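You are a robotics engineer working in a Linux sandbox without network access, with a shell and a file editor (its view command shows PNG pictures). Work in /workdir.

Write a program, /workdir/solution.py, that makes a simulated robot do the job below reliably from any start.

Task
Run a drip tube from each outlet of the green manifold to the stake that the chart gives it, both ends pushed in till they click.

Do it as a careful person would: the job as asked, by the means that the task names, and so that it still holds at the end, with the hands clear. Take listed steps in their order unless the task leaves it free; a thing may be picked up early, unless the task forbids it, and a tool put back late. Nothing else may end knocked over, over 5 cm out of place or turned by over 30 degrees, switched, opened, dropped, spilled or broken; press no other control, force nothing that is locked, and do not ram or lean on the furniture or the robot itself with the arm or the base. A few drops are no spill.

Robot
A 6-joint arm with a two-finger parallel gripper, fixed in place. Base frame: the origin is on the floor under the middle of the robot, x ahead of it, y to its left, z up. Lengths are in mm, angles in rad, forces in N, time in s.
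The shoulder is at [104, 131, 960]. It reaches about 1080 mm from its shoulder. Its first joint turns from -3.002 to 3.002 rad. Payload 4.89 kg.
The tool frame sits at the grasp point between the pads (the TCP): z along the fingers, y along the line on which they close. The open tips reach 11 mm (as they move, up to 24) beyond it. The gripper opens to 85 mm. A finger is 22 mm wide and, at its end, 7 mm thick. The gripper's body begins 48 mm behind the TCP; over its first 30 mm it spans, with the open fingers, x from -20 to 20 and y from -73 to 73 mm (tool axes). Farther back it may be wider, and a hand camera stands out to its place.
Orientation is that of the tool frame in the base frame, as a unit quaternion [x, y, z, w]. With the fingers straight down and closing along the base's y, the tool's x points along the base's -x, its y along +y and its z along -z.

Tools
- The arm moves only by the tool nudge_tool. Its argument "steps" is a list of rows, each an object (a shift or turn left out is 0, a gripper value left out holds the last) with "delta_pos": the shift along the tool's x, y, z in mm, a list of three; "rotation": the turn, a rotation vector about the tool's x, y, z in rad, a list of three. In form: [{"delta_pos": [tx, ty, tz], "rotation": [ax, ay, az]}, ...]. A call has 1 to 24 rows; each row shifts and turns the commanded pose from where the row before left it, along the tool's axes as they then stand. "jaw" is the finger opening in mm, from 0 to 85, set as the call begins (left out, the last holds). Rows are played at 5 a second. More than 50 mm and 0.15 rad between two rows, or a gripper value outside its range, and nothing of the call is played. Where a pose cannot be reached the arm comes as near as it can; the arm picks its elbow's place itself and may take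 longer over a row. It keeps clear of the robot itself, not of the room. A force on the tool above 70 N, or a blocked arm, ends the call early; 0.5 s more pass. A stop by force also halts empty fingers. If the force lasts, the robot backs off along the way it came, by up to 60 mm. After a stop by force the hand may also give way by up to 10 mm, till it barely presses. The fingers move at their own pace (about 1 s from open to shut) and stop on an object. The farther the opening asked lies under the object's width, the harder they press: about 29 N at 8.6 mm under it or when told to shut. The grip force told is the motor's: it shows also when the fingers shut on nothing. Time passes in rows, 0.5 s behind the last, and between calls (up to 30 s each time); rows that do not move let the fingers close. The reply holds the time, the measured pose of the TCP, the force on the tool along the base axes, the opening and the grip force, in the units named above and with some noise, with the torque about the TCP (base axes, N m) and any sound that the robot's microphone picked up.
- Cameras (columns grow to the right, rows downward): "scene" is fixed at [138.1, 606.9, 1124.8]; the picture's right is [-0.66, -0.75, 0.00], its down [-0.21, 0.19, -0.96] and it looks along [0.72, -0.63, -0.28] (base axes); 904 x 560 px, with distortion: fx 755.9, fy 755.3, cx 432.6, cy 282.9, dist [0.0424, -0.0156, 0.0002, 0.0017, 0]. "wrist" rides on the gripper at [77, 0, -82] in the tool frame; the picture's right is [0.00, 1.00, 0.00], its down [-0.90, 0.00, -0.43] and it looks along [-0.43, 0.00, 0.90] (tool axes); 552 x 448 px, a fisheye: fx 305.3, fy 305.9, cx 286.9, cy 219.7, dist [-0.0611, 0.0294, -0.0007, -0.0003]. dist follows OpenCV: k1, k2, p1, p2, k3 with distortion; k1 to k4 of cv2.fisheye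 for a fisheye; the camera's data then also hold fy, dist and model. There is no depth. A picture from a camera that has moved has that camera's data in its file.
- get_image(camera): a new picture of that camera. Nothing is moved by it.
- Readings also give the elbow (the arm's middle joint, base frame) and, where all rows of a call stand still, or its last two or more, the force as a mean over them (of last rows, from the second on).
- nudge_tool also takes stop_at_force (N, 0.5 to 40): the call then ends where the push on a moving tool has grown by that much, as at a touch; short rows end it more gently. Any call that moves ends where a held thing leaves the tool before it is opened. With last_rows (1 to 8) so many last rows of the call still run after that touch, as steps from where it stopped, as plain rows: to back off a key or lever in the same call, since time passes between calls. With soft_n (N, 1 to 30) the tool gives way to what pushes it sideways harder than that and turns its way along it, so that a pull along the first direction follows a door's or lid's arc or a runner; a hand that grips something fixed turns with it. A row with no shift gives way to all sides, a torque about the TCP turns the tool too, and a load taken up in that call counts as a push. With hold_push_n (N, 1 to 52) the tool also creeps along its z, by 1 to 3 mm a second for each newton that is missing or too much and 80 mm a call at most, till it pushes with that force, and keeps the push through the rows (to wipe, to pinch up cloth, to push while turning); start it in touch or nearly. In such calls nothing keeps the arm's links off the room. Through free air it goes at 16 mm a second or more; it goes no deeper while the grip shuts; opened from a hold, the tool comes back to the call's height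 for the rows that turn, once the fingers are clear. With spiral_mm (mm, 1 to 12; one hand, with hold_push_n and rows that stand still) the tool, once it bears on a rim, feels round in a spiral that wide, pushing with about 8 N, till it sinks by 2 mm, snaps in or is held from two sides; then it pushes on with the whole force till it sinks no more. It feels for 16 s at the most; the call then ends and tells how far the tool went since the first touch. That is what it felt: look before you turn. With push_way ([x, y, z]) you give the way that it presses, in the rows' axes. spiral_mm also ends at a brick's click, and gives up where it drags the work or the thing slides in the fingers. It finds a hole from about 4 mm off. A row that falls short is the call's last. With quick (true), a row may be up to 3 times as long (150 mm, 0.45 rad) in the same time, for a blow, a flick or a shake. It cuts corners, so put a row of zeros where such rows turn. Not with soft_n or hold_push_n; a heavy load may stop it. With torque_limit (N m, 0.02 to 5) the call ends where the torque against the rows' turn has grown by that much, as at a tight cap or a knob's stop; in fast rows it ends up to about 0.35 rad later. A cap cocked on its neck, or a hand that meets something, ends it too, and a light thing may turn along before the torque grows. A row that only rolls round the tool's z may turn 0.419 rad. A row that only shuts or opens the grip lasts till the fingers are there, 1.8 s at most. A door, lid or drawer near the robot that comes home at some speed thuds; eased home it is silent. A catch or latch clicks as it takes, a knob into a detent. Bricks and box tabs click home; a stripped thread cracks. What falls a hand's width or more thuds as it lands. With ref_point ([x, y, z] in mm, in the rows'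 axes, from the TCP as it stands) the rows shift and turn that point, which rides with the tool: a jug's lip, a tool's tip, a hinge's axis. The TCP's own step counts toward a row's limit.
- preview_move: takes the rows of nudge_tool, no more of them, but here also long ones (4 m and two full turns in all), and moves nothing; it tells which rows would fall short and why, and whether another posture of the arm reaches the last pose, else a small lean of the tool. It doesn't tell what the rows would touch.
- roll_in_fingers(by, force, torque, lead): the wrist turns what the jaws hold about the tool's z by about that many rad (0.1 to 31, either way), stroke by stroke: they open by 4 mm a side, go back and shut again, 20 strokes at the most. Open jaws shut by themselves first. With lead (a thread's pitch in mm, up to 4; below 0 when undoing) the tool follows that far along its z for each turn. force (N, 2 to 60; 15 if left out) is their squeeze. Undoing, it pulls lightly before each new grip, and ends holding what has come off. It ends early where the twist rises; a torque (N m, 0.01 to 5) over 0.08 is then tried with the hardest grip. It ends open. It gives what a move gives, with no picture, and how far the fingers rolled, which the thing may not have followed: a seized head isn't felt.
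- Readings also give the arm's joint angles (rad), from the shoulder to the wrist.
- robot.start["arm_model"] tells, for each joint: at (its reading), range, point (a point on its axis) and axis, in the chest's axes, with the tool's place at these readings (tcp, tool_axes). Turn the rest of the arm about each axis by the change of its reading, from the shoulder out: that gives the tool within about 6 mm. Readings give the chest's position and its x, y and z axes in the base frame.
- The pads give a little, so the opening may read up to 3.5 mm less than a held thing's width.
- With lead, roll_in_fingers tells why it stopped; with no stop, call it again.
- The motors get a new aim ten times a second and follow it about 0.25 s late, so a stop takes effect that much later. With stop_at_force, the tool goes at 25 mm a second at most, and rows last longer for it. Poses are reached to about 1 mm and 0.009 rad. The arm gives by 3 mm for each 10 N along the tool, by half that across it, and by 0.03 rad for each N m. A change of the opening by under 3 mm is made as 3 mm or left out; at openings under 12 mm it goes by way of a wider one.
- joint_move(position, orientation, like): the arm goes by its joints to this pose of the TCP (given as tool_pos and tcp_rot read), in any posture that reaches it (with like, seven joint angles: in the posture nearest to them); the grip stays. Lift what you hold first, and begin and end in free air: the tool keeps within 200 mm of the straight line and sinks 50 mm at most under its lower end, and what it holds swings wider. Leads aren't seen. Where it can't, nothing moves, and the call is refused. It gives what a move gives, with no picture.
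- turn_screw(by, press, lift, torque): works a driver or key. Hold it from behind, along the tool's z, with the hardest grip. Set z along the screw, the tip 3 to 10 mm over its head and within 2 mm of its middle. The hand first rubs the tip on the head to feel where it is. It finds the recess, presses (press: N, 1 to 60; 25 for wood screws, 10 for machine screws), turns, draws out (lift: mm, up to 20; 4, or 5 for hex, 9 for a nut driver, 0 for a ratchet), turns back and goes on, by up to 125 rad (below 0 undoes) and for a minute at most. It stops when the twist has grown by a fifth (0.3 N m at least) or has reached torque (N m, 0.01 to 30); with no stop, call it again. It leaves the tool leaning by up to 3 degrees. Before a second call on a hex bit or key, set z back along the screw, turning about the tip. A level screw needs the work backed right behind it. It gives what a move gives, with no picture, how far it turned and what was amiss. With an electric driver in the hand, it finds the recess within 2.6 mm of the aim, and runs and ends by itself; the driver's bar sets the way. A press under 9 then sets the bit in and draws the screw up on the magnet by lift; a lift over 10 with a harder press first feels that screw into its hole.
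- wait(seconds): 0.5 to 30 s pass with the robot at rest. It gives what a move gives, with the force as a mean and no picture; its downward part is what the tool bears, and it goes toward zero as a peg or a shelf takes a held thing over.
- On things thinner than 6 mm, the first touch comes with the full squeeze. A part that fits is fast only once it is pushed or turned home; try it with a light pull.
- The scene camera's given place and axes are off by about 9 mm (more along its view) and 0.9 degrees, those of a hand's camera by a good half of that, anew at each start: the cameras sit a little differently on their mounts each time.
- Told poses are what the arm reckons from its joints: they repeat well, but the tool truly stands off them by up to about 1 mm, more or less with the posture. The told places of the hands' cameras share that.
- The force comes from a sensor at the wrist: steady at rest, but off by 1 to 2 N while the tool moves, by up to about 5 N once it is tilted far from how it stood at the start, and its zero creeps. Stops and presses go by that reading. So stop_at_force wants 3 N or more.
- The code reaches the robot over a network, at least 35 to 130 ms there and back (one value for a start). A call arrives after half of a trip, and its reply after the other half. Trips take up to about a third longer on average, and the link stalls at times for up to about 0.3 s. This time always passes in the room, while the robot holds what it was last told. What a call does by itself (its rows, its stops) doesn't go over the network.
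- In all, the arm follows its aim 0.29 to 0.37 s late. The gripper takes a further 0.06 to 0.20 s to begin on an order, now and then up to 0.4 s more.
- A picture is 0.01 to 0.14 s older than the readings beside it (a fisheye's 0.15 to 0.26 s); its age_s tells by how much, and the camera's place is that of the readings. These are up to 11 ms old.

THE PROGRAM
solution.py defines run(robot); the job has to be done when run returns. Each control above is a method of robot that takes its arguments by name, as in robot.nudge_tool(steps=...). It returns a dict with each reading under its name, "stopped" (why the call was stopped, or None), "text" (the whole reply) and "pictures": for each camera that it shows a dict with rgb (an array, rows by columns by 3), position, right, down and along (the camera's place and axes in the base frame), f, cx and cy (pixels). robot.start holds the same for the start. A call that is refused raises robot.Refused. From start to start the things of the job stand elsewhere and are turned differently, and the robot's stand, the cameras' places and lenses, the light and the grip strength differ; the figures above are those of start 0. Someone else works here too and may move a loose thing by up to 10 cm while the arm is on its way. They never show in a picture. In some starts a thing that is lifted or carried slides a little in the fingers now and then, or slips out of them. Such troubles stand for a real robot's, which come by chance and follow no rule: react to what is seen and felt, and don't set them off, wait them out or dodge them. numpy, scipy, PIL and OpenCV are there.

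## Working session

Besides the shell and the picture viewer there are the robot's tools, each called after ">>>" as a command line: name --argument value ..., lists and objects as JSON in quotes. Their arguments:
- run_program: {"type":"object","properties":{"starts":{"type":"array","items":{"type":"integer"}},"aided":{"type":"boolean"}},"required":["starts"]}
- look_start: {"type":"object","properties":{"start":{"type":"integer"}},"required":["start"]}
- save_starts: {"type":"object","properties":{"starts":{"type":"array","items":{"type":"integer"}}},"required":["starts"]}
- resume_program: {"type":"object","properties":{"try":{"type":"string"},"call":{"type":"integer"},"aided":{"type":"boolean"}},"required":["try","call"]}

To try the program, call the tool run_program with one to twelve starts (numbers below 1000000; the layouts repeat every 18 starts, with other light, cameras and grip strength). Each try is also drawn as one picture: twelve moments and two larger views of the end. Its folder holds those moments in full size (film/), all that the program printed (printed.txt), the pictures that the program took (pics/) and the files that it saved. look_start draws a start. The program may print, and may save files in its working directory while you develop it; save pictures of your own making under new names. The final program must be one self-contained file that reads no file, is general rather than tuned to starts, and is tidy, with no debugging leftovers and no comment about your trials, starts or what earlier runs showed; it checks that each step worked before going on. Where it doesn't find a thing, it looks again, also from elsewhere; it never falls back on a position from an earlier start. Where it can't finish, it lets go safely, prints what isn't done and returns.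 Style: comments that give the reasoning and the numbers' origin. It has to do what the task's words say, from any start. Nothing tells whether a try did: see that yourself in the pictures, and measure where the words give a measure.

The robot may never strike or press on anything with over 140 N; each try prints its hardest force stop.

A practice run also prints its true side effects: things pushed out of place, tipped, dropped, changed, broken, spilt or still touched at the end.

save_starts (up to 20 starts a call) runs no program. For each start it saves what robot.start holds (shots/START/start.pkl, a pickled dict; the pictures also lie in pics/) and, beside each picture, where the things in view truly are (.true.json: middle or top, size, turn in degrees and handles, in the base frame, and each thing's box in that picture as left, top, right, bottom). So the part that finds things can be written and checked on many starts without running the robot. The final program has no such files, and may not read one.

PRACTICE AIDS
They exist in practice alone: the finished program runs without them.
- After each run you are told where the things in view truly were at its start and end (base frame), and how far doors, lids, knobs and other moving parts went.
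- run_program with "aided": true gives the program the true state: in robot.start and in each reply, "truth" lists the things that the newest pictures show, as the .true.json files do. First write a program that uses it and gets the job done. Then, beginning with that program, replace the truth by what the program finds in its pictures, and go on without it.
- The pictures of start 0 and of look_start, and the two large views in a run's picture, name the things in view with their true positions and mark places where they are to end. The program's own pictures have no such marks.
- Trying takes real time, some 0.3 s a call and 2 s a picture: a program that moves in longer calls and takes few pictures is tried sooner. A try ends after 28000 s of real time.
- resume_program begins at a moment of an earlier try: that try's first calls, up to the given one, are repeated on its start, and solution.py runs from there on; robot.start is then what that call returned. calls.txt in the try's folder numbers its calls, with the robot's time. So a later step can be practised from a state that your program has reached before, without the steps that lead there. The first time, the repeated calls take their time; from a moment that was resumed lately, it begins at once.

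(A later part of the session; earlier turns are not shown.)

View /tmp/o.png

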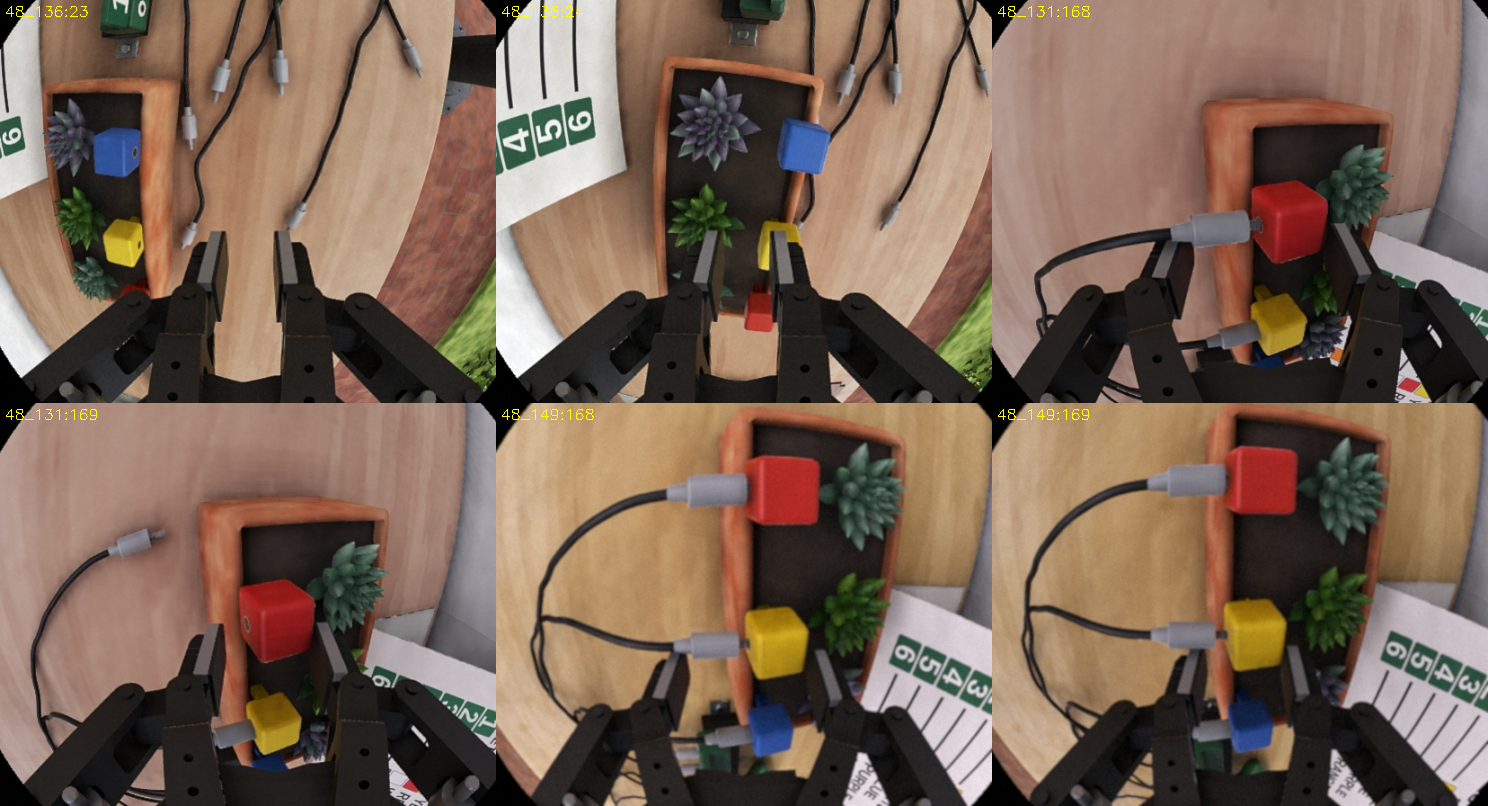

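```bash
cd /workdir/dev; wc -l src/*; cat src/70_job.py
```

```text
   94 src/10_head.py
  150 src/20_arm.py
  268 src/30_view.py
  159 src/40_connector.py
  218 src/50_bench.py
  170 src/60_eyes.py
  702 src/70_job.py
 1761 total
# ---------------------------------------------------------------------------- the job

def seat(tilt):
    """Where the middle of a held connector belongs, in the tool frame: the fingertips' rear
    corner 0.7 mm over the bench as it is picked up, their front corner 5 mm behind its face."""
    along, up = np.array([-np.cos(tilt), 0, np.sin(tilt)]), np.array([-np.sin(tilt), 0, -np.cos(tilt)])
    return (along * (along @ [-FINGER_HALF, 0, FINGER_END] + 5 - BODY_HALF)
            + up * (up @ [FINGER_HALF, 0, FINGER_END] + BODY_RADIUS - 0.7))


class Grasp:
    """A connector in the fingers: where it lay, the hand's tilt against it, and its points in the tool frame."""

    def __init__(self, connector, pose, view):
        self.origin, self.lean = connector, 0.0
        self.tilt = pose.tilt - connector.pitch
        self.axis = np.array([-np.cos(self.tilt), 0, np.sin(self.tilt)])
        self.middle = (connector.position - pose.position) @ pose.axes * [1, 0, 1]
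        self.tip = self.middle + BARB_TIP * self.axis
        # Tilted more, or off its seat by over half its radius, too little of the body is between the pads.
        self.firm = self.tilt < 33 * DEG and norm(self.middle - seat(self.tilt)) < 3.5
        self.collar = self.find_collar(pose, view)

    def find_collar(self, pose, view):
        """Where along the axis the black tube gives way to the grey collar, in the hand's picture.
        There the light grows by a tenth or more from sample to sample; None if a loop hides it."""
        along = COLLAR_END + np.arange(-10, 8, 0.25)
        strip = self.middle + grid(along, np.linspace(-1, 1, 9)) @ [self.axis, [0, 1, 0]] - [0, 0, TUBE_RADIUS]
        blue = view.sample(pose.point(strip))[..., 2].mean(1)
        rise = ndimage.gaussian_filter1d(blue, 2, order=1)
        return along[rise.argmax()] if rise.max() > 0.08 * blue[rise.argmax()] else None

    def slid(self, pose, view):
        """How far the connector has slid back in the fingers since its collar was first seen."""
        collar = self.find_collar(pose, view)
        self.collar = self.collar or collar
        return self.collar - collar if collar else 0.0

    def at_port(self, port, *offset, roll=0.0):
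        """The pose that holds the connector in line with a port, its tip at an offset from it.
        The hand is turned about that line by `lean`, for reach, and by `roll`, to twist."""
        return Pose(port.point(*offset), port.heading, self.tilt, self.lean + roll).carrying(self.tip)


class Push:
    """Feeds a held connector into a port, a step at a time. `aim` is the commanded offset of its
    tip from the port; `depth` and `force` are as measured after the last step.

    The barb has two ridges. Pushed plainly, a tube's tight end takes up to 35 N and its easy end
    up to 15 N. Twisting slowly to and fro saves half of that or more."""

    def __init__(self, arm, bench, grasp, port):
        self.arm, self.grasp, self.port = arm, grasp, port
        self.idle, self.aim = arm.force, np.zeros(3)
        self.depth = self.force = 0.0
        # In degrees either way, as far as reach and room allow; rolled by over 30 in all, the
        # hand would brush the neighbouring tube. At the manifold, force does the rest.
        twist = 20 if port in bench.stakes else 12
        self.rolls = [roll for roll in np.arange(-twist, twist + 1, 2) * DEG
                      if roll == 0 or (abs(grasp.lean + roll) < 31 * DEG
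                                       and arm.spare_reach(grasp.at_port(port, 20, roll=roll)) > 3
                                       and bench.hand_room(grasp.at_port(port, 8, roll=roll)) > 3)]
        self.log = []  # DEV
        arm.heard = ""

    @property
    def clicked(self):
        return "snap" in self.arm.heard

    def pose(self, roll=0.0):
        return self.grasp.at_port(self.port, *self.aim, roll=roll)

    def step(self, by, twisting=False, **options):
        """Feed on by so many mm, and measure at rest, where the force sensor is steady."""
        arm, axes = self.arm, frame(self.port.heading)
        self.aim[0] += by
        way = (self.rolls[0], 0, self.rolls[-1], 0) if twisting else (0,)
        arm.move(*map(self.pose, way), turn_step=0.06, rest=3, **options)
        if arm.opening < 2 * BODY_RADIUS - 3:
            # It may have stayed in the port. Without a click, the next round takes a close look.
            self.port.plugged, self.port.clicked = self.clicked or self.depth > FIRST_RIDGE, self.clicked
            raise Trouble("the connector was pushed out of the fingers")
        self.depth = (arm.pose.point(self.grasp.tip) - self.port.position) @ axes[0]
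        self.force, *across = axes @ (self.idle - arm.force)
        self.log.append((round(self.aim[0], 1), int(twisting), *(axes @ (arm.pose.point(self.grasp.tip) - self.port.position)).round(1), *(axes @ (self.idle - arm.force)).round(1)))  # DEV
        # The hand yields to the hole, which lines the barb up.
        self.aim[1:] -= np.clip(0.15 * np.array(across), -0.5, 0.5) * (self.force > 2 or self.depth > 3)

    def enter(self, force):
        """Feel the tip into the hole. The rim stops it under 1 mm deep and the first ridge about 3 mm
        deep. A miss is mostly one of height, as the connector can pitch between the pads."""
        for offset in ((0, 0), (0, 1.8), (0, -1.8), (1.5, 0), (-1.5, 0), (0, 3.5), (0, -3.5)):
            self.aim[:] = -2, *offset
            self.step(0, step=4)
            while self.force < force and self.depth < 4.5:
                self.step(0.8, step=0.25)
            if self.depth > 1.1:
                return True
            self.step(-4 - self.aim[0])
        return False

    def press_home(self):
        """For the manifold, which is screwed down: push with up to 36 N until the barb clicks or sticks."""
        twists = 0
        while not self.clicked and twists < 24 and self.depth < BARB + 8:
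            twisting = self.force > 18
            longest = 0.7 if twisting else 1.0 if self.force > 14 else 2.0
            self.step(np.clip(GIVE * (36 - self.force), -0.5, longest), twisting)
            twists += twisting

    def twist_home(self, slid):
        """For a stake, whose planter may slide from 5 N on: twist all the way, and raise the force only
        while the barb sticks. A ridge yields within 4 mm; if the force lasts longer, the planter is sliding."""
        stuck, limit = 0, FIRST_RIDGE + 3 + slid
        while not self.clicked and stuck < 20 and self.depth < min(limit, BARB + 2.5 + slid):
            self.step(np.clip(GIVE * (3.5 + 0.7 * stuck - self.force), -0.5, 0.7), True)
            stuck += 1
            if self.force < 1.5:
                stuck, limit = 0, max(limit, self.depth + 4.5)

    def eased(self):
        """End the push, and return the pose that takes the force off."""
        if self.clicked:
            # The click comes up to a millimetre before the shoulder meets the face.
            self.step(max(0, self.depth + 2.5 - self.aim[0]))
        self.aim[0] -= GIVE * self.force
        self.force = 0.0
        return self.pose()


class Job:
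    """Each round begins with a new look at the bench and plugs in one end. After a mishap
    the hand lays down what it holds, and the next round goes on from what it then sees."""

    def __init__(self, robot):
        self.arm = Arm(robot)
        self.eyes = Surveyor(robot, self.arm)
        self.bench = self.snapshot = None
        self.lines = []
        self.grasp = None       # what the hand holds,
        self.spot = None        # and where it lays that down if it has to
        self.bystanders = []    # the other tubes' connectors, when the current tube was taken
        self.attempts = []      # where the hand has reached since an end last went in

    def unfinished(self):
        """The lines still to do. Those that lack only a squeeze come last, since a planter that
        the fingers have shifted slides more easily than before."""
        return sorted((line for line in self.lines if not all(port.clicked for port in line)),
                      key=lambda line: all(port.plugged for port in line))

    def work(self):
        """Measure the bench, put the lines in order and run them."""
        lines = self.eyes.survey()
        bench = self.bench = self.eyes.bench
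        # The right side first, so that the tight ends on the left stay uncovered, and the inner
        # stakes first, so that each further tube's free end lands outside the finished ones.
        self.lines = sorted(lines, key=lambda line: (bench.side(line[1]), abs(bench.local(line[1].position)[1])))
        self.do_rounds()

    def do_rounds(self):
        """After 12 rounds without a new click only the squeezes are still tried, and after 14 it gives up."""
        clicks = fruitless = 0
        while fruitless < 14:
            self.take_stock()
            lines = [line for line in self.unfinished() if fruitless < 12 or all(port.plugged for port in line)]
            if not lines:
                break
            if self.arm.reading["time"] > 4000: break  # DEV
            outlet, stake = lines[0]
            try:
                if outlet.plugged and stake.plugged:
                    for outlet, stake in lines:
                        self.squeeze(stake)
                        self.let_go()
                elif outlet.plugged or stake.plugged:
                    self.finish_line(outlet, stake)
                else:
                    self.begin_line(outlet, stake)
            except Trouble as trouble:
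                print(f"Setback on the line from {outlet.name}: {trouble}.")
            self.let_go()
            count = sum(port.clicked for line in self.lines for port in line)
            clicks, fruitless = max(clicks, count), 0 if count > clicks else fruitless + 1

    def take_stock(self):
        """Look over the bench, and check that the planters and the plugged ends are in place."""
        bench = self.bench
        self.snapshot = Snapshot(bench, self.eyes.sweep(-150))
        print("map", self.arm.heard, [(*bench.local(c.position).round().astype(int), round(wrap(c.heading - bench.heading) / DEG), round(c.match, 2)) for c in self.snapshot.loose])  # DEV
        doubtful = {port for port in bench.ports
                    if port.plugged and not (port.clicked and self.snapshot.has_tube(Connector.seated(port), 8))}
        for side in (1, -1):
            if doubtful.intersection(bench.planter(side)) or not self.snapshot.shows(bench.planter(side)):
                print("PLANTER", side)  # DEV
                self.check_plugs(bench.planter(side), self.eyes.follow_planter(side))
        if doubtful.intersection(bench.outlets):
            self.check_plugs(bench.outlets, self.eyes.look_down(bench.middle, 250, bench.heading, 25 * DEG))

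    def check_plugs(self, ports, view):
        """Put ports whose holes show again back on the list."""
        for port in ports:
            if port.plugged and view.shows_open(port):
                print(f"The tube has come out of {port.name}.")
                port.plugged = port.clicked = False

    def begin_line(self, outlet, stake):
        """Plug a tube's tight end into the outlet, or first bring it into the open."""
        connector, far_end, rivals = self.choose_tube()
        side = self.bench.side(stake)
        if not self.is_handy(connector) and self.is_handy(far_end):
            # Laid out by its far end, the tube brings the tight end into the open.
            landing = self.fetch(far_end, connector, outlet, 1)
            self.let_go()
            self.spot = landing
        elif rivals:
            self.spot = self.spot_beside(connector, rivals)
            self.draw_out(self.inspect(connector), side)
        else:
            self.fetch(connector, far_end, outlet, side)
            self.plug(outlet)

    def fetch(self, connector, far_end, outlet, side):
        """Bring a connector to an outlet, its tube laid out to one side. Returns where that ends."""
        self.bystanders = [c for c in self.snapshot.loose if c not in (connector, far_end)]
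        landing = self.landing_spot(outlet, side)
        fallback = self.open_spot(landing.point(-TUBE_LENGTH), landing.position, 0)
        self.spot = self.spot_beside(connector, 0)
        self.take(connector, outlet, side)
        self.lift_clear(far_end.position if far_end else connector.point(-TUBE_LENGTH))
        self.lay(outlet, landing)
        self.spot = fallback
        return landing

    def finish_line(self, outlet, stake):
        """Plug in the second end of a tube."""
        plugged, free = (outlet, stake) if outlet.plugged else (stake, outlet)
        side = np.sign((free.position - plugged.position) @ left(self.bench.heading))
        connector = self.far_end(plugged)
        self.spot = self.landing_spot(plugged, side)
        self.take(connector, free, side)
        if free is stake:
            self.sight_socket(stake, side)
        else:
            self.carry(self.grasp.at_port(outlet, -40, 0, 45), 20, 60)
        self.plug(free)

    # ---- choosing

    def lines_run(self):
        return sum(outlet.plugged and stake.plugged for outlet, stake in self.lines)

    def lasts(self, connector):
        """How many more lines can be run before a loop covers a connector; below 0 if one does."""
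        first = next((k for k, line in enumerate(self.lines) if self.bench.covers(line, connector.position)), LINES)
        return first - self.lines_run()

    def can_wait(self, connector, pose):
        """For how many lines a tight end can be left. A hand that leans needs all the left side free of loops."""
        last = 0 if pose is None else LINES // 2 if abs(pose.roll) > EASY_ROLL else LINES
        return max(0, min(self.lasts(connector), last - self.lines_run()))

    def attempts_at(self, connector):
        return sum(norm(connector.position - place) < 15 for place in self.attempts)

    def just_laid_down(self, connector):
        return self.spot is not None and norm(connector.position - self.spot.position) < 40

    def is_tight(self, connector, far_end):
        """Whether this is the end for the manifold. The tubes are laid out with their tight ends to
        the left; one that the hand has turned round is known by where it laid the tight end down."""
        if self.just_laid_down(connector) or (far_end and self.just_laid_down(far_end)):
            return self.just_laid_down(connector)
        return (connector.position - far_end.position if far_end else connector.axis) @ left(self.bench.heading) > 0

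    def choose_tube(self):
        """A connector for the manifold, its tube's far end, and how many other tubes can't wait either.

        Of the tubes that can go first without another one waiting too long, the easiest is chosen.
< truncated lines 288-462 >
...room. Their lower edge is 7.5 mm beside the tool's axis."""
        arm, bench = self.arm, self.bench
        holds = [hold for hold in [connector] + self.snapshot.course(connector) if bench.supports(hold.position)]
        for behind, hold, roll in itertools.product((10, 7, 4, 1), sorted(holds, key=self.attempts_at), (25, 32, 40)):
            side = np.sign(left(hold.heading) @ ahead(bench.heading))
            inward = side * left(hold.heading)
            pose = Pose(hold.position + behind * inward, hold.heading, 0, side * roll * DEG).at_height(bench.top + 1)
            pose = pose.carrying([0, -side * 7.5, FINGER_END])
            if arm.can_approach(pose) and min(bench.hand_room(pose.shifted(up * UP), 0) for up in (0, 15)) > 2:
                print("rake", behind, bench.local(hold.position).round(), roll)  # DEV
                self.attempts.append(hold.position)
                self.come_down(pose.shifted(15 * UP), 0)
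                arm.move(pose, step=1, stop_at_force=4)
                self.eyes.look()  # DEV
                arm.move(arm.aim.shifted(0.5 * UP - 60 * inward), step=4, stop_at_force=7)
                print("raked", bench.local(arm.pose.point([0, -side * 7.5, FINGER_END])), arm.reading["stopped"])  # DEV
                self.eyes.look()  # DEV
                arm.move(arm.aim.carrying([0, 0, 25]), step=12)
                return
        raise Trouble("there is no room for the hand at the tube")

    def come_down(self, pose, jaw):
        """Bring the hand to a pose from above, the last of the way along its fingers."""
        arm, above = self.arm, pose.carrying([0, 0, 80])
        high = arm.within_reach(above.at_height(max(above.position[2], self.bench.top + TRAVEL_HEIGHT)))
        if not (arm.move(high, jaw=jaw)
                and arm.move(above, pose.carrying([0, 0, 45]), step=20) and arm.move(pose, step=5, stop_at_force=6)):
            raise Trouble("the hand was stopped on its way down")

    def close_on(self, hold, pose, side):
        """Grip a connector or a stretch of tube, and lift it."""
        arm, top, width = self.arm, self.bench.top, 2 * hold.radius
        self.attempts.append(hold.position)
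        middle = (hold.position - pose.position) @ pose.axes
        pose = Pose(hold.position, arm.heading_toward(pose, side), pose.tilt, pose.roll).carrying(middle)
        # A leaning hand gets deeper the less it is open.
        self.come_down(pose.carrying([0, 0, 9 + 12 * abs(pose.roll)]), max(width + 5, 13) if pose.roll else JAW_OPEN)
        # The bench's height is felt: the fingertips touch it and come up again by 1 mm.
        arm.move(pose.carrying([0, 0, -3]), step=1, stop_at_force=4)
        touched = bool(arm.reading["stopped"])  # DEV
        arm.move(arm.aim.carrying([0, 0, 1]))
        # Above the thing's middle, the fingers would ride up on it and wedge it against the bench.
        if (pose.position - arm.pose.position) @ pose.axes[:, 2] > BODY_RADIUS + 0.5:
            raise Trouble("the hand was stopped on its way down")
        arm.grip(0)
        grasp = Grasp(hold, arm.pose, self.eyes.look())
        print("take", touched, arm.opening, grasp.middle - seat(grasp.tilt), "tilt", round(grasp.tilt / DEG), "roll", round(pose.roll / DEG), "collar", grasp.collar)  # DEV
        # The pads give by up to 3 mm; an opening over the width means a second thing or a skew hold.
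        if not -3 < arm.opening - width < 1.2:
            raise Trouble("the fingers did not get hold of one thing alone")
        self.grasp = grasp
        # Among loops, the hand leaves all the way as it came.
        lifted = arm.within_reach(arm.aim.carrying([0, 0, 115 if self.lasts(hold) < 0 else 30]))
        if not arm.move(lifted, lifted.at_height(max(lifted.position[2], top + 55)), stop_at_force=5):
            self.spot = None
            raise Trouble("the tube is caught")

    def check_hold(self):
        if self.arm.opening < 2 * BODY_RADIUS - 3:
            raise Trouble("the connector slipped out of the fingers")

    def carry(self, goal, rows, arch=0.0):
        """Glide to a pose, and check that the connector has come along."""
        arrived = self.arm.glide(goal, rows, arch)
        self.check_hold()
        if not arrived:
            raise Trouble("the hand was stopped on its way")

    def lift_clear(self, far_end):
        """Peel the tube out of the heap until it hangs over its far end, above the loops. The barb points
        steeply up, as the tube is stiff. If it is caught, the pull ends before it drags a planter far."""
        depth, aside, _ = self.bench.local(far_end)
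        place = [np.clip(depth, self.bench.edge + 140, -130), np.clip(aside, -250, 250), HANGING + 100]
        high = self.arm.within_reach(Pose(self.bench.place(place), self.bench.heading, 60 * DEG))
        free = self.arm.move(high, step=10, stop_at_force=6)
        print("lift", free, self.arm.opening, self.arm.force, self.arm.reading["stopped"])  # DEV
        self.eyes.robot.get_image(camera="scene")  # DEV
        self.check_hold()
        if not free:
            self.spot = None
            raise Trouble("the tube is caught")

    def lay(self, outlet, landing):
        """Set the far end down at the landing spot and lay the tube from there to the outlet.
        That end hangs 35 mm behind the hand, and is dragged inward by 50 mm on the way."""
        bench = self.bench
        # Far to the robot's side the hand turns outward, which lengthens its reach.
        for beyond, turn in itertools.product(range(50, -100, -20), np.linspace(0, 0.5, 4)):
            heading = bench.heading + turn * wrap(landing.heading - bench.heading)
            over = Pose(landing.point(beyond) + 35 * ahead(heading), heading, 60 * DEG).at_height(bench.top + HANGING + 100)
            if self.arm.spare_reach(over) > 10:
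                break
        print("landing", bench.local(landing.position), beyond, turn)  # DEV
        self.carry(over, 24)
        self.carry(over.at_height(bench.top + HANGING + 5), 10)
        self.eyes.robot.get_image(camera="scene")  # DEV
        self.carry(self.grasp.at_port(outlet, -40, 0, 45).shifted(-45 * ahead(landing.heading)), 24, 20)

    def sight_socket(self, stake, side):
        """Measure a planter anew, as every push shifts it. The camera looks under the raised fingers."""
        planter = self.bench.planter(self.bench.side(stake))
        self.carry(Pose(stake.point(-25, -side * 35, 75), stake.heading, 33 * DEG).carrying(self.grasp.tip), 20, 30)
        view = self.eyes.look(self.arm.aim)
        pixels = {s: find_hole(view, s.position, s.heading, 18) for s in planter if not s.plugged}
        if pixels[stake] is None:
            self.let_go()
            self.eyes.follow_planter(self.bench.side(stake))
            raise Trouble("the planter has moved")
        move_planter(planter, {s: view.on_plane(pixel, s.position) for s, pixel in pixels.items() if pixel is not None})
        stake.position = view.on_plane(pixels[stake], stake.position)

    def plug(self, port):
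        """Push the held connector in until it clicks; into a stake, at least until it holds."""
        arm, grasp, is_stake = self.arm, self.grasp, port in self.bench.stakes
        view = self.eyes.look(grasp.at_port(port, -17, 0, 30), grasp.at_port(port, -15), step=15)
        self.check_hold()
        pixel = find_hole(view, port.position, port.heading, 4)  # DEV
        print("before", port.name, grasp.slid(arm.pose, view), None if pixel is None else frame(port.heading) @ (view.on_plane(pixel, port.position) - port.position))  # DEV
        if abs(grasp.slid(arm.pose, view)) > 2:
            arm.move(grasp.at_port(port, -17, 0, 80), step=15)
            raise Trouble("the connector has slid in the fingers")
        push, slid = Push(arm, self.bench, grasp, port), 0.0
        for _ in range(3 if push.enter(2.5 if is_stake else 7) else 0):
            if is_stake:
                push.twist_home(slid)
            else:
                push.press_home()
            view = self.eyes.look(push.eased())
            slid = grasp.slid(arm.pose, view)
            print("  log", push.log, "#", round(push.rolls[0] / DEG), round(push.rolls[-1] / DEG)); push.log = []  # DEV
            print("pushed", port.name, arm.heard, round(push.depth, 1), "slid", slid, push.aim, frame(port.heading) @ (push.idle - arm.force))  # DEV
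            holds = push.depth - max(0, slid - 0.5) > FIRST_RIDGE + 0.5
            if push.clicked or (holds and is_stake):
                port.plugged, port.clicked = True, push.clicked
                self.grasp, self.spot, self.attempts = None, None, []
                return
            # In a hard push the fingers creep forward on the connector until they meet the port's face.
            if holds and slid > 1.5:
                push.aim[0] -= slid
                arm.grip(JAW_OPEN - 3)
                arm.move(push.pose())
                arm.grip(0)
                push.step(0)
        print("  failed", push.log)  # DEV
        # A barb that is partly in comes out with a twist.
        arm.move(*(grasp.at_port(port, depth, *push.aim[1:], roll=roll * DEG)
                   for depth, roll in ((6, 10), (2, -10), (-2, 0), (-17, 0)) if depth < push.depth))
        arm.move(grasp.at_port(port, -17, 0, 80), step=15, stop_at_force=6)
        raise Trouble("the connector did not go in")

    def astride(self, rear, heading):
        """The pose with one finger at a half-seated connector's rear face, 3 mm beside its collar,
        and the other behind the stake's head. The hand leans as little as its reach allows.
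        Leaning lifts the far finger, so the hand goes deeper, to keep 6 mm of that pad on the head."""
        side = -np.sign(self.bench.local(rear)[1])
        for lean in np.arange(8, 27) * DEG:
            deeper = max(4, 6 + SPAN * np.sin(lean) - STAKE_HALF * np.cos(lean))
            corner = [FINGER_HALF + COLLAR_RADIUS + 3, side * SPAN / 2, SPAN_FINGER_END - deeper]
            pose = Pose(rear, heading + side * np.pi / 2, 0, -side * lean).carrying(corner)
            if self.arm.can_approach(pose):
                break
        return pose

    def squeeze(self, stake):
        """Press a stiff connector home between the fingers, so that the planter bears no push."""
        self.eyes.follow_planter(self.bench.side(stake))
        arm, heading = self.arm, stake.heading
        connector = Connector(stake.point(FIRST_RIDGE + 2 - BARB_TIP), heading)
        above = self.astride(connector.point(-BODY_HALF), heading).carrying([0, 0, 60])
        arm.move(above.at(arm.aim.position))
        view = self.eyes.look_at_bench(above, SPAN + 7)
        for _ in range(2):
            connector = fit_connector([view], connector, True, 3)
        rear = connector.point(-BODY_HALF)
        print("squeeze", stake.name, frame(heading) @ (rear - stake.position), round((connector.heading - heading) / DEG, 1), round(connector.match, 2), "lean", round(arm.aim.roll / DEG))  # DEV
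        if connector.match < 0.7 or norm(rear - stake.point(-25)) > 12 or abs(wrap(connector.heading - heading)) > 20 * DEG:
            raise Trouble("the connector was not found in its stake")
        beside = self.astride(rear, heading)
        if not arm.move(beside.carrying([0, 0, 25]), beside, step=4, rest=3, stop_at_force=4):
            raise Trouble("the hand met something on its way down")
        # The rear face stands out by only 2 mm, so the finger feels its way up to the collar.
        idle, across = arm.force, beside.axes[:, 0]
        for shift in np.arange(2.5, 7, 0.7):
            pose = beside.shifted(shift * across)
            arm.move(pose, rest=3)
            if (idle - arm.force) @ across > 2:
                break
        print("  felt", shift, frame(heading) @ (idle - arm.force))  # DEV
        self.eyes.look()  # DEV
        # Any grip is at its hardest 16 mm under the width. A weak one needs twisting as well,
        # about the line from the rear face to where the far pad bears on the head.
        arm.heard = ""
        arm.grip(SPAN - 4)
        arm.move(rest=8, jaw=SPAN - 16)
        line = SPAN * ahead(heading) + STAKE_HALF * (UP - across / 2)
        for _ in range(8):
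            print("  squeezed", arm.opening, arm.reading["grip_force"], arm.heard, frame(heading) @ (idle - arm.force))  # DEV
            self.eyes.look()  # DEV
            if "snap" in arm.heard or arm.opening < SPAN - 10 or arm.reading["stopped"]:
                break
            way = [pose.turned(rear, angle * DEG * line / norm(line)) for angle in (9, 18, 9, 0, -9, -18, -9, 0)]
            arm.move(*(twisted for twisted in way if arm.spare_reach(twisted) > 3), turn_step=0.06, rest=3)
        arm.move(beside, step=1, rest=2, jaw=SPAN + 3)
        stake.clicked = "snap" in arm.heard
        if not stake.clicked:
            raise Trouble("the connector did not click")

    def let_go(self):
        """Lay down whatever is held, open the fingers and take the hand up."""
        arm, grasp = self.arm, self.grasp
        if grasp and arm.opening > 2:
            # If the tube won't come along, it goes back to where it was.
            wanted = self.spot and Connector(self.spot.point(-grasp.origin.behind), self.spot.heading)
            for spot in filter(None, (wanted, grasp.origin)):
                tilt = np.clip(grasp.tilt, self.tilt_for(spot.position, spot.heading), 30 * DEG)
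                pose = self.grasp_pose(spot, tilt) or Pose(spot.position, spot.heading, tilt)
                pose = pose.at(spot.position).carrying(grasp.middle)
                height = np.clip(arm.aim.position[2] - pose.position[2], 35, 115)
                print("put down", self.bench.local(spot.position))  # DEV
                if arm.move(pose.carrying([0, 0, height]), step=10, stop_at_force=5):
                    arm.move(pose.carrying([0, 0, 2]), step=4, stop_at_force=5)
                    if spot is wanted:
                        self.attempts = [place for place in self.attempts if norm(place - self.spot.position) > 40]
                    break
        self.grasp = None
        if arm.opening < JAW_OPEN - 2:
            arm.grip(JAW_OPEN)
        if self.bench:
            below = self.bench.top + TRAVEL_HEIGHT - arm.aim.position[2]
            if below > 20:
                arm.move(arm.aim.carrying([0, 0, max(30, below - 60)]), step=15)
        self.eyes.rise()


def run(robot):
    """Do the job, and print what is left undone."""
    job = Job(robot)
    robot_job.append(job)  # DEV
    try:
        job.work()
    except (Trouble, robot.Refused) as trouble:
        print(f"Stopped: {trouble}.")
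        job.let_go()
    missing = [port.name for line in job.lines for port in line if not port.clicked]
    if missing or not job.lines:
        print("Not done: no tube has clicked into " + (", ".join(missing) or "any port") + ".")
    else:
        print("All lines are run, and every end has clicked.")
```

```bash
cd /workdir/dev; sed -n 286,464p src/70_job.py
```

```text
        loose = [c for c in loose if partners[c] or c.match > 0.85] or loose
        tight = [c for c in loose if self.is_tight(c, partners[c])]
        choosy = bool(tight) and len(self.attempts) < 5
        poses = {c: self.grasp_pose(c, 0) for c in (tight if choosy else loose)}
        waits = {c: self.can_wait(c, pose) for c, pose in poses.items()}
        due = next((wait for turn, wait in enumerate(sorted(waits.values())) if choosy and wait <= turn), LINES)

        def cost(c):
            # In the unit of crowding. What was laid down last lies on top, where others would hook it.
            depth, _, height = self.bench.local(c.position)
            if self.is_easy(c, poses[c]):
                effort = 2 * self.snapshot.crowding(c, poses[c]) + 7 * abs(poses[c].roll) / DEG
            else:
                effort = 150 if self.is_handy(partners[c]) else 150 + self.best_hold(c)[0]
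            return (effort + 200 * self.attempts_at(c) + 100 * (partners[c] is None) + 500 * max(0, 0.88 - c.match)
                    + 4 * abs(height - BODY_RADIUS) + 700 * (waits[c] > due) + 25 * waits[c] - 0.1 * depth
                    + 250 * (c not in tight) - 200 * (choosy and self.just_laid_down(c)))

        best = min(poses, key=cost)
        print("A", self.bench.local(best.position).round(), partners[best] and self.bench.local(partners[best].position).round(), round(cost(best)), poses[best] and self.snapshot.crowding(best, poses[best]), "wait", waits[best], sorted(waits.values()))  # DEV
        urgent = [c for c, wait in waits.items() if wait == 0]
        return best, partners[best], len(urgent) - 1 if best in urgent and len(self.attempts) < 3 else 0

    def far_end(self, port):
        """The loose end of the tube in a port. It has one, and hardly one that lay still while it was
        laid: those are ruled out until a further look has shown no better one."""
        for look_again, doubt in ((False, 30), (True, 12)):
            if look_again:
                self.look_further()
            seated, loose = Connector.seated(port), self.snapshot.loose
            doubts = [doubt * any(norm(c.position - other.position) < 8 for other in self.bystanders) for c in loose]
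            end = self.snapshot.pair([seated] + loose, [7] + doubts)[seated]
            print("B", end and (self.bench.local(end.position).round(), round(wrap(end.heading - self.bench.heading) / DEG)), np.sort(self.snapshot.trace(seated, loose) + doubts)[:3])  # DEV
            if end:
                return end
        raise Trouble("the tube's loose end is not in sight")

    def look_further(self):
        """Add views round the planters, where the fingers hide some of the bench, and over its edge."""
        views = self.eyes.sweep(-20) + self.eyes.sweep(self.bench.edge - 50)
        self.snapshot = Snapshot(self.bench, self.snapshot.views + views)
        print("further", [(*self.bench.local(c.position).round().astype(int), round(c.match, 2)) for c in self.snapshot.loose])  # DEV

    def lying(self, depth, aside, turn):
        return Connector(self.bench.place([depth, aside, BODY_RADIUS]), self.bench.heading + turn)

    def clutter(self, spot, spread):
        """How much is in the way within `spread` of a spot. A tube across it makes about 30."""
        area = grid(range(-30 - spread, 20 + spread, 3), range(-22 - spread // 2, 23 + spread // 2, 3), range(-4, 50, 4))
        return (self.snapshot.taken(spot.position + area @ frame(spot.heading)).any(-1).sum()
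                + 8 * max(0, 85 + spread - self.bench.room(spot.position)))

    def landing_spot(self, port, side):
        """Where the far end of a tube in a port lies at ease, well inside the bench's edge."""
        aside = self.bench.local(port.position)[1] + side * 330
        spots = [self.lying(self.bench.edge + margin, aside, side * 90 * DEG) for margin in (120, 135, 105, 150, 90, 75)]
        return min(spots, key=lambda spot: self.clutter(spot, 30) // 8)

    def open_spot(self, end, anchor, lasting):
        """A clear place some 60 mm from a tube's end that stays uncovered for so many lines. The tube should
        be pulled there, away from `anchor`, as a push might send its other end over the bench's edge."""
        way = np.sign((end - anchor) @ left(self.bench.heading))

        def cost(spot):
            pushed = norm(end - anchor) - norm(spot.position - anchor)
            return (self.clutter(spot, 6) + 0.1 * abs(norm(spot.position - end) - 60) + 0.4 * max(0, pushed)
                    + 100 * (self.lasts(spot) < lasting)
                    + 300 * (self.arm.spare_reach(Pose(spot.position, spot.heading)) < 25))

        return min((self.lying(depth, aside, way * 90 * DEG) for depth in range(-110, self.bench.edge + 70, -20)
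                    for aside in range(-440, 441, 40)), key=cost)

    def spot_beside(self, connector, lasting):
        return self.open_spot(connector.position, self.snapshot.course(connector)[-1].position, lasting)

    def tilt_for(self, position, heading, rolls=(0,)):
        """The least tilt that brings a connector in the fingers to a place."""
        for tilt in np.arange(4, 30) * DEG:
            if all(self.arm.spare_reach(Pose(position, heading, tilt, r).carrying(seat(tilt))) > 12 for r in rolls):
                break
        return tilt

    def posture_for(self, port):
        """The tilt and the sideways lean with which the hand reaches a port and can twist by 12 degrees
        either way. Both gain reach, but beyond 8 degrees of tilt the pads cover ever less of a lying connector."""
        postures = []
        for lean in np.array([0, 8, -8, 16, -16]) * DEG:
            rolls = lean + np.array([-12, 12]) * DEG
            tilt = self.tilt_for(port.point(-5), port.heading, rolls)
            poses = [Pose(port.point(-15), port.heading, tilt, roll).carrying(seat(tilt)) for roll in rolls]
            if not lean or (port in self.bench.stakes and min(map(self.bench.hand_room, poses)) > 3):
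                postures.append((tilt, lean))
        return min(postures, key=lambda posture: max(posture[0], 8 * DEG))

    def grasp_pose(self, connector, tilt):
        """The most upright pose, from this tilt on, that takes a connector and touches nothing else."""
        if not self.bench.supports(connector.position):
            return None
        pitch = connector.pitch
        for roll, more in sorted(itertools.product(range(-20, 21, 5), range(0, 31, 10)), key=lambda a: 3 * abs(a[0]) + a[1]):
            lean = np.clip(max(tilt, 4 * DEG) + pitch, -50 * DEG, 40 * DEG) + more * DEG
            pose = Pose(connector.position, connector.heading, lean, roll * DEG).carrying(seat(lean - pitch))
            if self.arm.can_approach(pose) and self.bench.hand_room(pose, JAW_OPEN - 4 * bool(roll)) > (2 if roll else 3):
                return pose
        return None

    def is_easy(self, connector, pose, needed_tilt=0.0):
        """Whether a pose promises a grasp that is good for plugging. Tilted by over 20 degrees, only
        the pads' corners bear, and the connector may squirt out under them."""
        return (pose is not None and abs(pose.roll) < EASY_ROLL and self.attempts_at(connector) < 2
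                and pose.tilt - connector.pitch < max(20 * DEG, needed_tilt + DEG)
                and self.snapshot.crowding(connector, pose) < 36 and not self.snapshot.flanked(connector))

    def is_handy(self, connector):
        return bool(connector) and self.lasts(connector) >= 0 and self.is_easy(connector, self.grasp_pose(connector, 0))

    def best_hold(self, connector):
        """Where a connector or its tube can be gripped somehow: a cost, the hold and the pose. The cost is
        in the unit of crowding; from 350 on, as with another tube right across a stretch, there is no hold."""
        best, crowding = (350, None, None), self.snapshot.crowding
        for hold in [connector] + self.snapshot.course(connector):
            # What is propped up gives way under the hand, so the fingers reach 12 mm past it.
            hold = copy.copy(hold)
            hold.position = hold.position - np.clip(hold.position[2] - self.bench.top - BODY_RADIUS, -4, 12) * UP
            cost = 0.4 * abs(hold.behind) + 40 * abs(hold.pitch) + 120 * self.attempts_at(hold) + 50 * (self.lasts(hold) < 0)
            pose = cost < best[0] and self.grasp_pose(hold, 0)
            # Rolled farther, one finger would pass over a tube.
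            if pose and not (hold.behind and abs(pose.roll) > 6 * DEG):
                # Fingers that come to stand on another tube still catch a connector, but not a tube.
                cost += 3 * crowding(hold, pose) if hold.behind else 2 * max(0, crowding(hold, pose, 10) - 50)
                best = min(best, (cost, hold, pose), key=lambda choice: choice[0])
        return best

    # ---- handling

    def inspect(self, connector):
        """Look at a connector just before reaching for it, since it may have been moved."""
        try:
            return self.eyes.inspect(connector)
        except Trouble:
            self.attempts.append(connector.position)
            raise

    def take(self, connector, port, side):
        """Pick a connector up by its body, the hand tilted enough to reach the port with it."""
        connector = self.inspect(connector)
        tilt, lean = self.posture_for(port)
        pose = self.grasp_pose(connector, tilt)
        if not self.is_easy(connector, pose, tilt):
            self.draw_out(connector, side)
            raise Trouble("the connector has to be moved into the open first")
        self.close_on(connector, pose, side)
        self.grasp.lean = lean
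        print("lean", round(lean / DEG)) if lean else 0  # DEV
        if not self.grasp.firm or self.arm.spare_reach(self.grasp.at_port(port, BARB + 5)) < 5:
            raise Trouble("the connector sits badly in the fingers")

    def draw_out(self, connector, side):
        """Get any hold on a connector or its tube, so that letting go moves it to `spot`."""
        _, hold, pose = self.best_hold(connector)
        if hold is None:
            return self.rake(connector)
        print("draw", round(_), round(hold.behind), self.bench.local(hold.position).round())  # DEV
        self.close_on(hold, pose, side)

    def rake(self, connector):
        """Draw a tube away from a wall with the shut fingers, which lean in and get behind it as
        far as there is room. Their lower edge is 7.5 mm beside the tool's axis."""
        arm, bench = self.arm, self.bench
        holds = [hold for hold in [connector] + self.snapshot.course(connector) if bench.supports(hold.position)]
        for behind, hold, roll in itertools.product((10, 7, 4, 1), sorted(holds, key=self.attempts_at), (25, 32, 40)):
            side = np.sign(left(hold.heading) @ ahead(bench.heading))
            inward = side * left(hold.heading)
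            pose = Pose(hold.position + behind * inward, hold.heading, 0, side * roll * DEG).at_height(bench.top + 1)
            pose = pose.carrying([0, -side * 7.5, FINGER_END])
            if arm.can_approach(pose) and min(bench.hand_room(pose.shifted(up * UP), 0) for up in (0, 15)) > 2:
                print("rake", behind, bench.local(hold.position).round(), roll)  # DEV
                self.attempts.append(hold.position)
                self.come_down(pose.shifted(15 * UP), 0)
```

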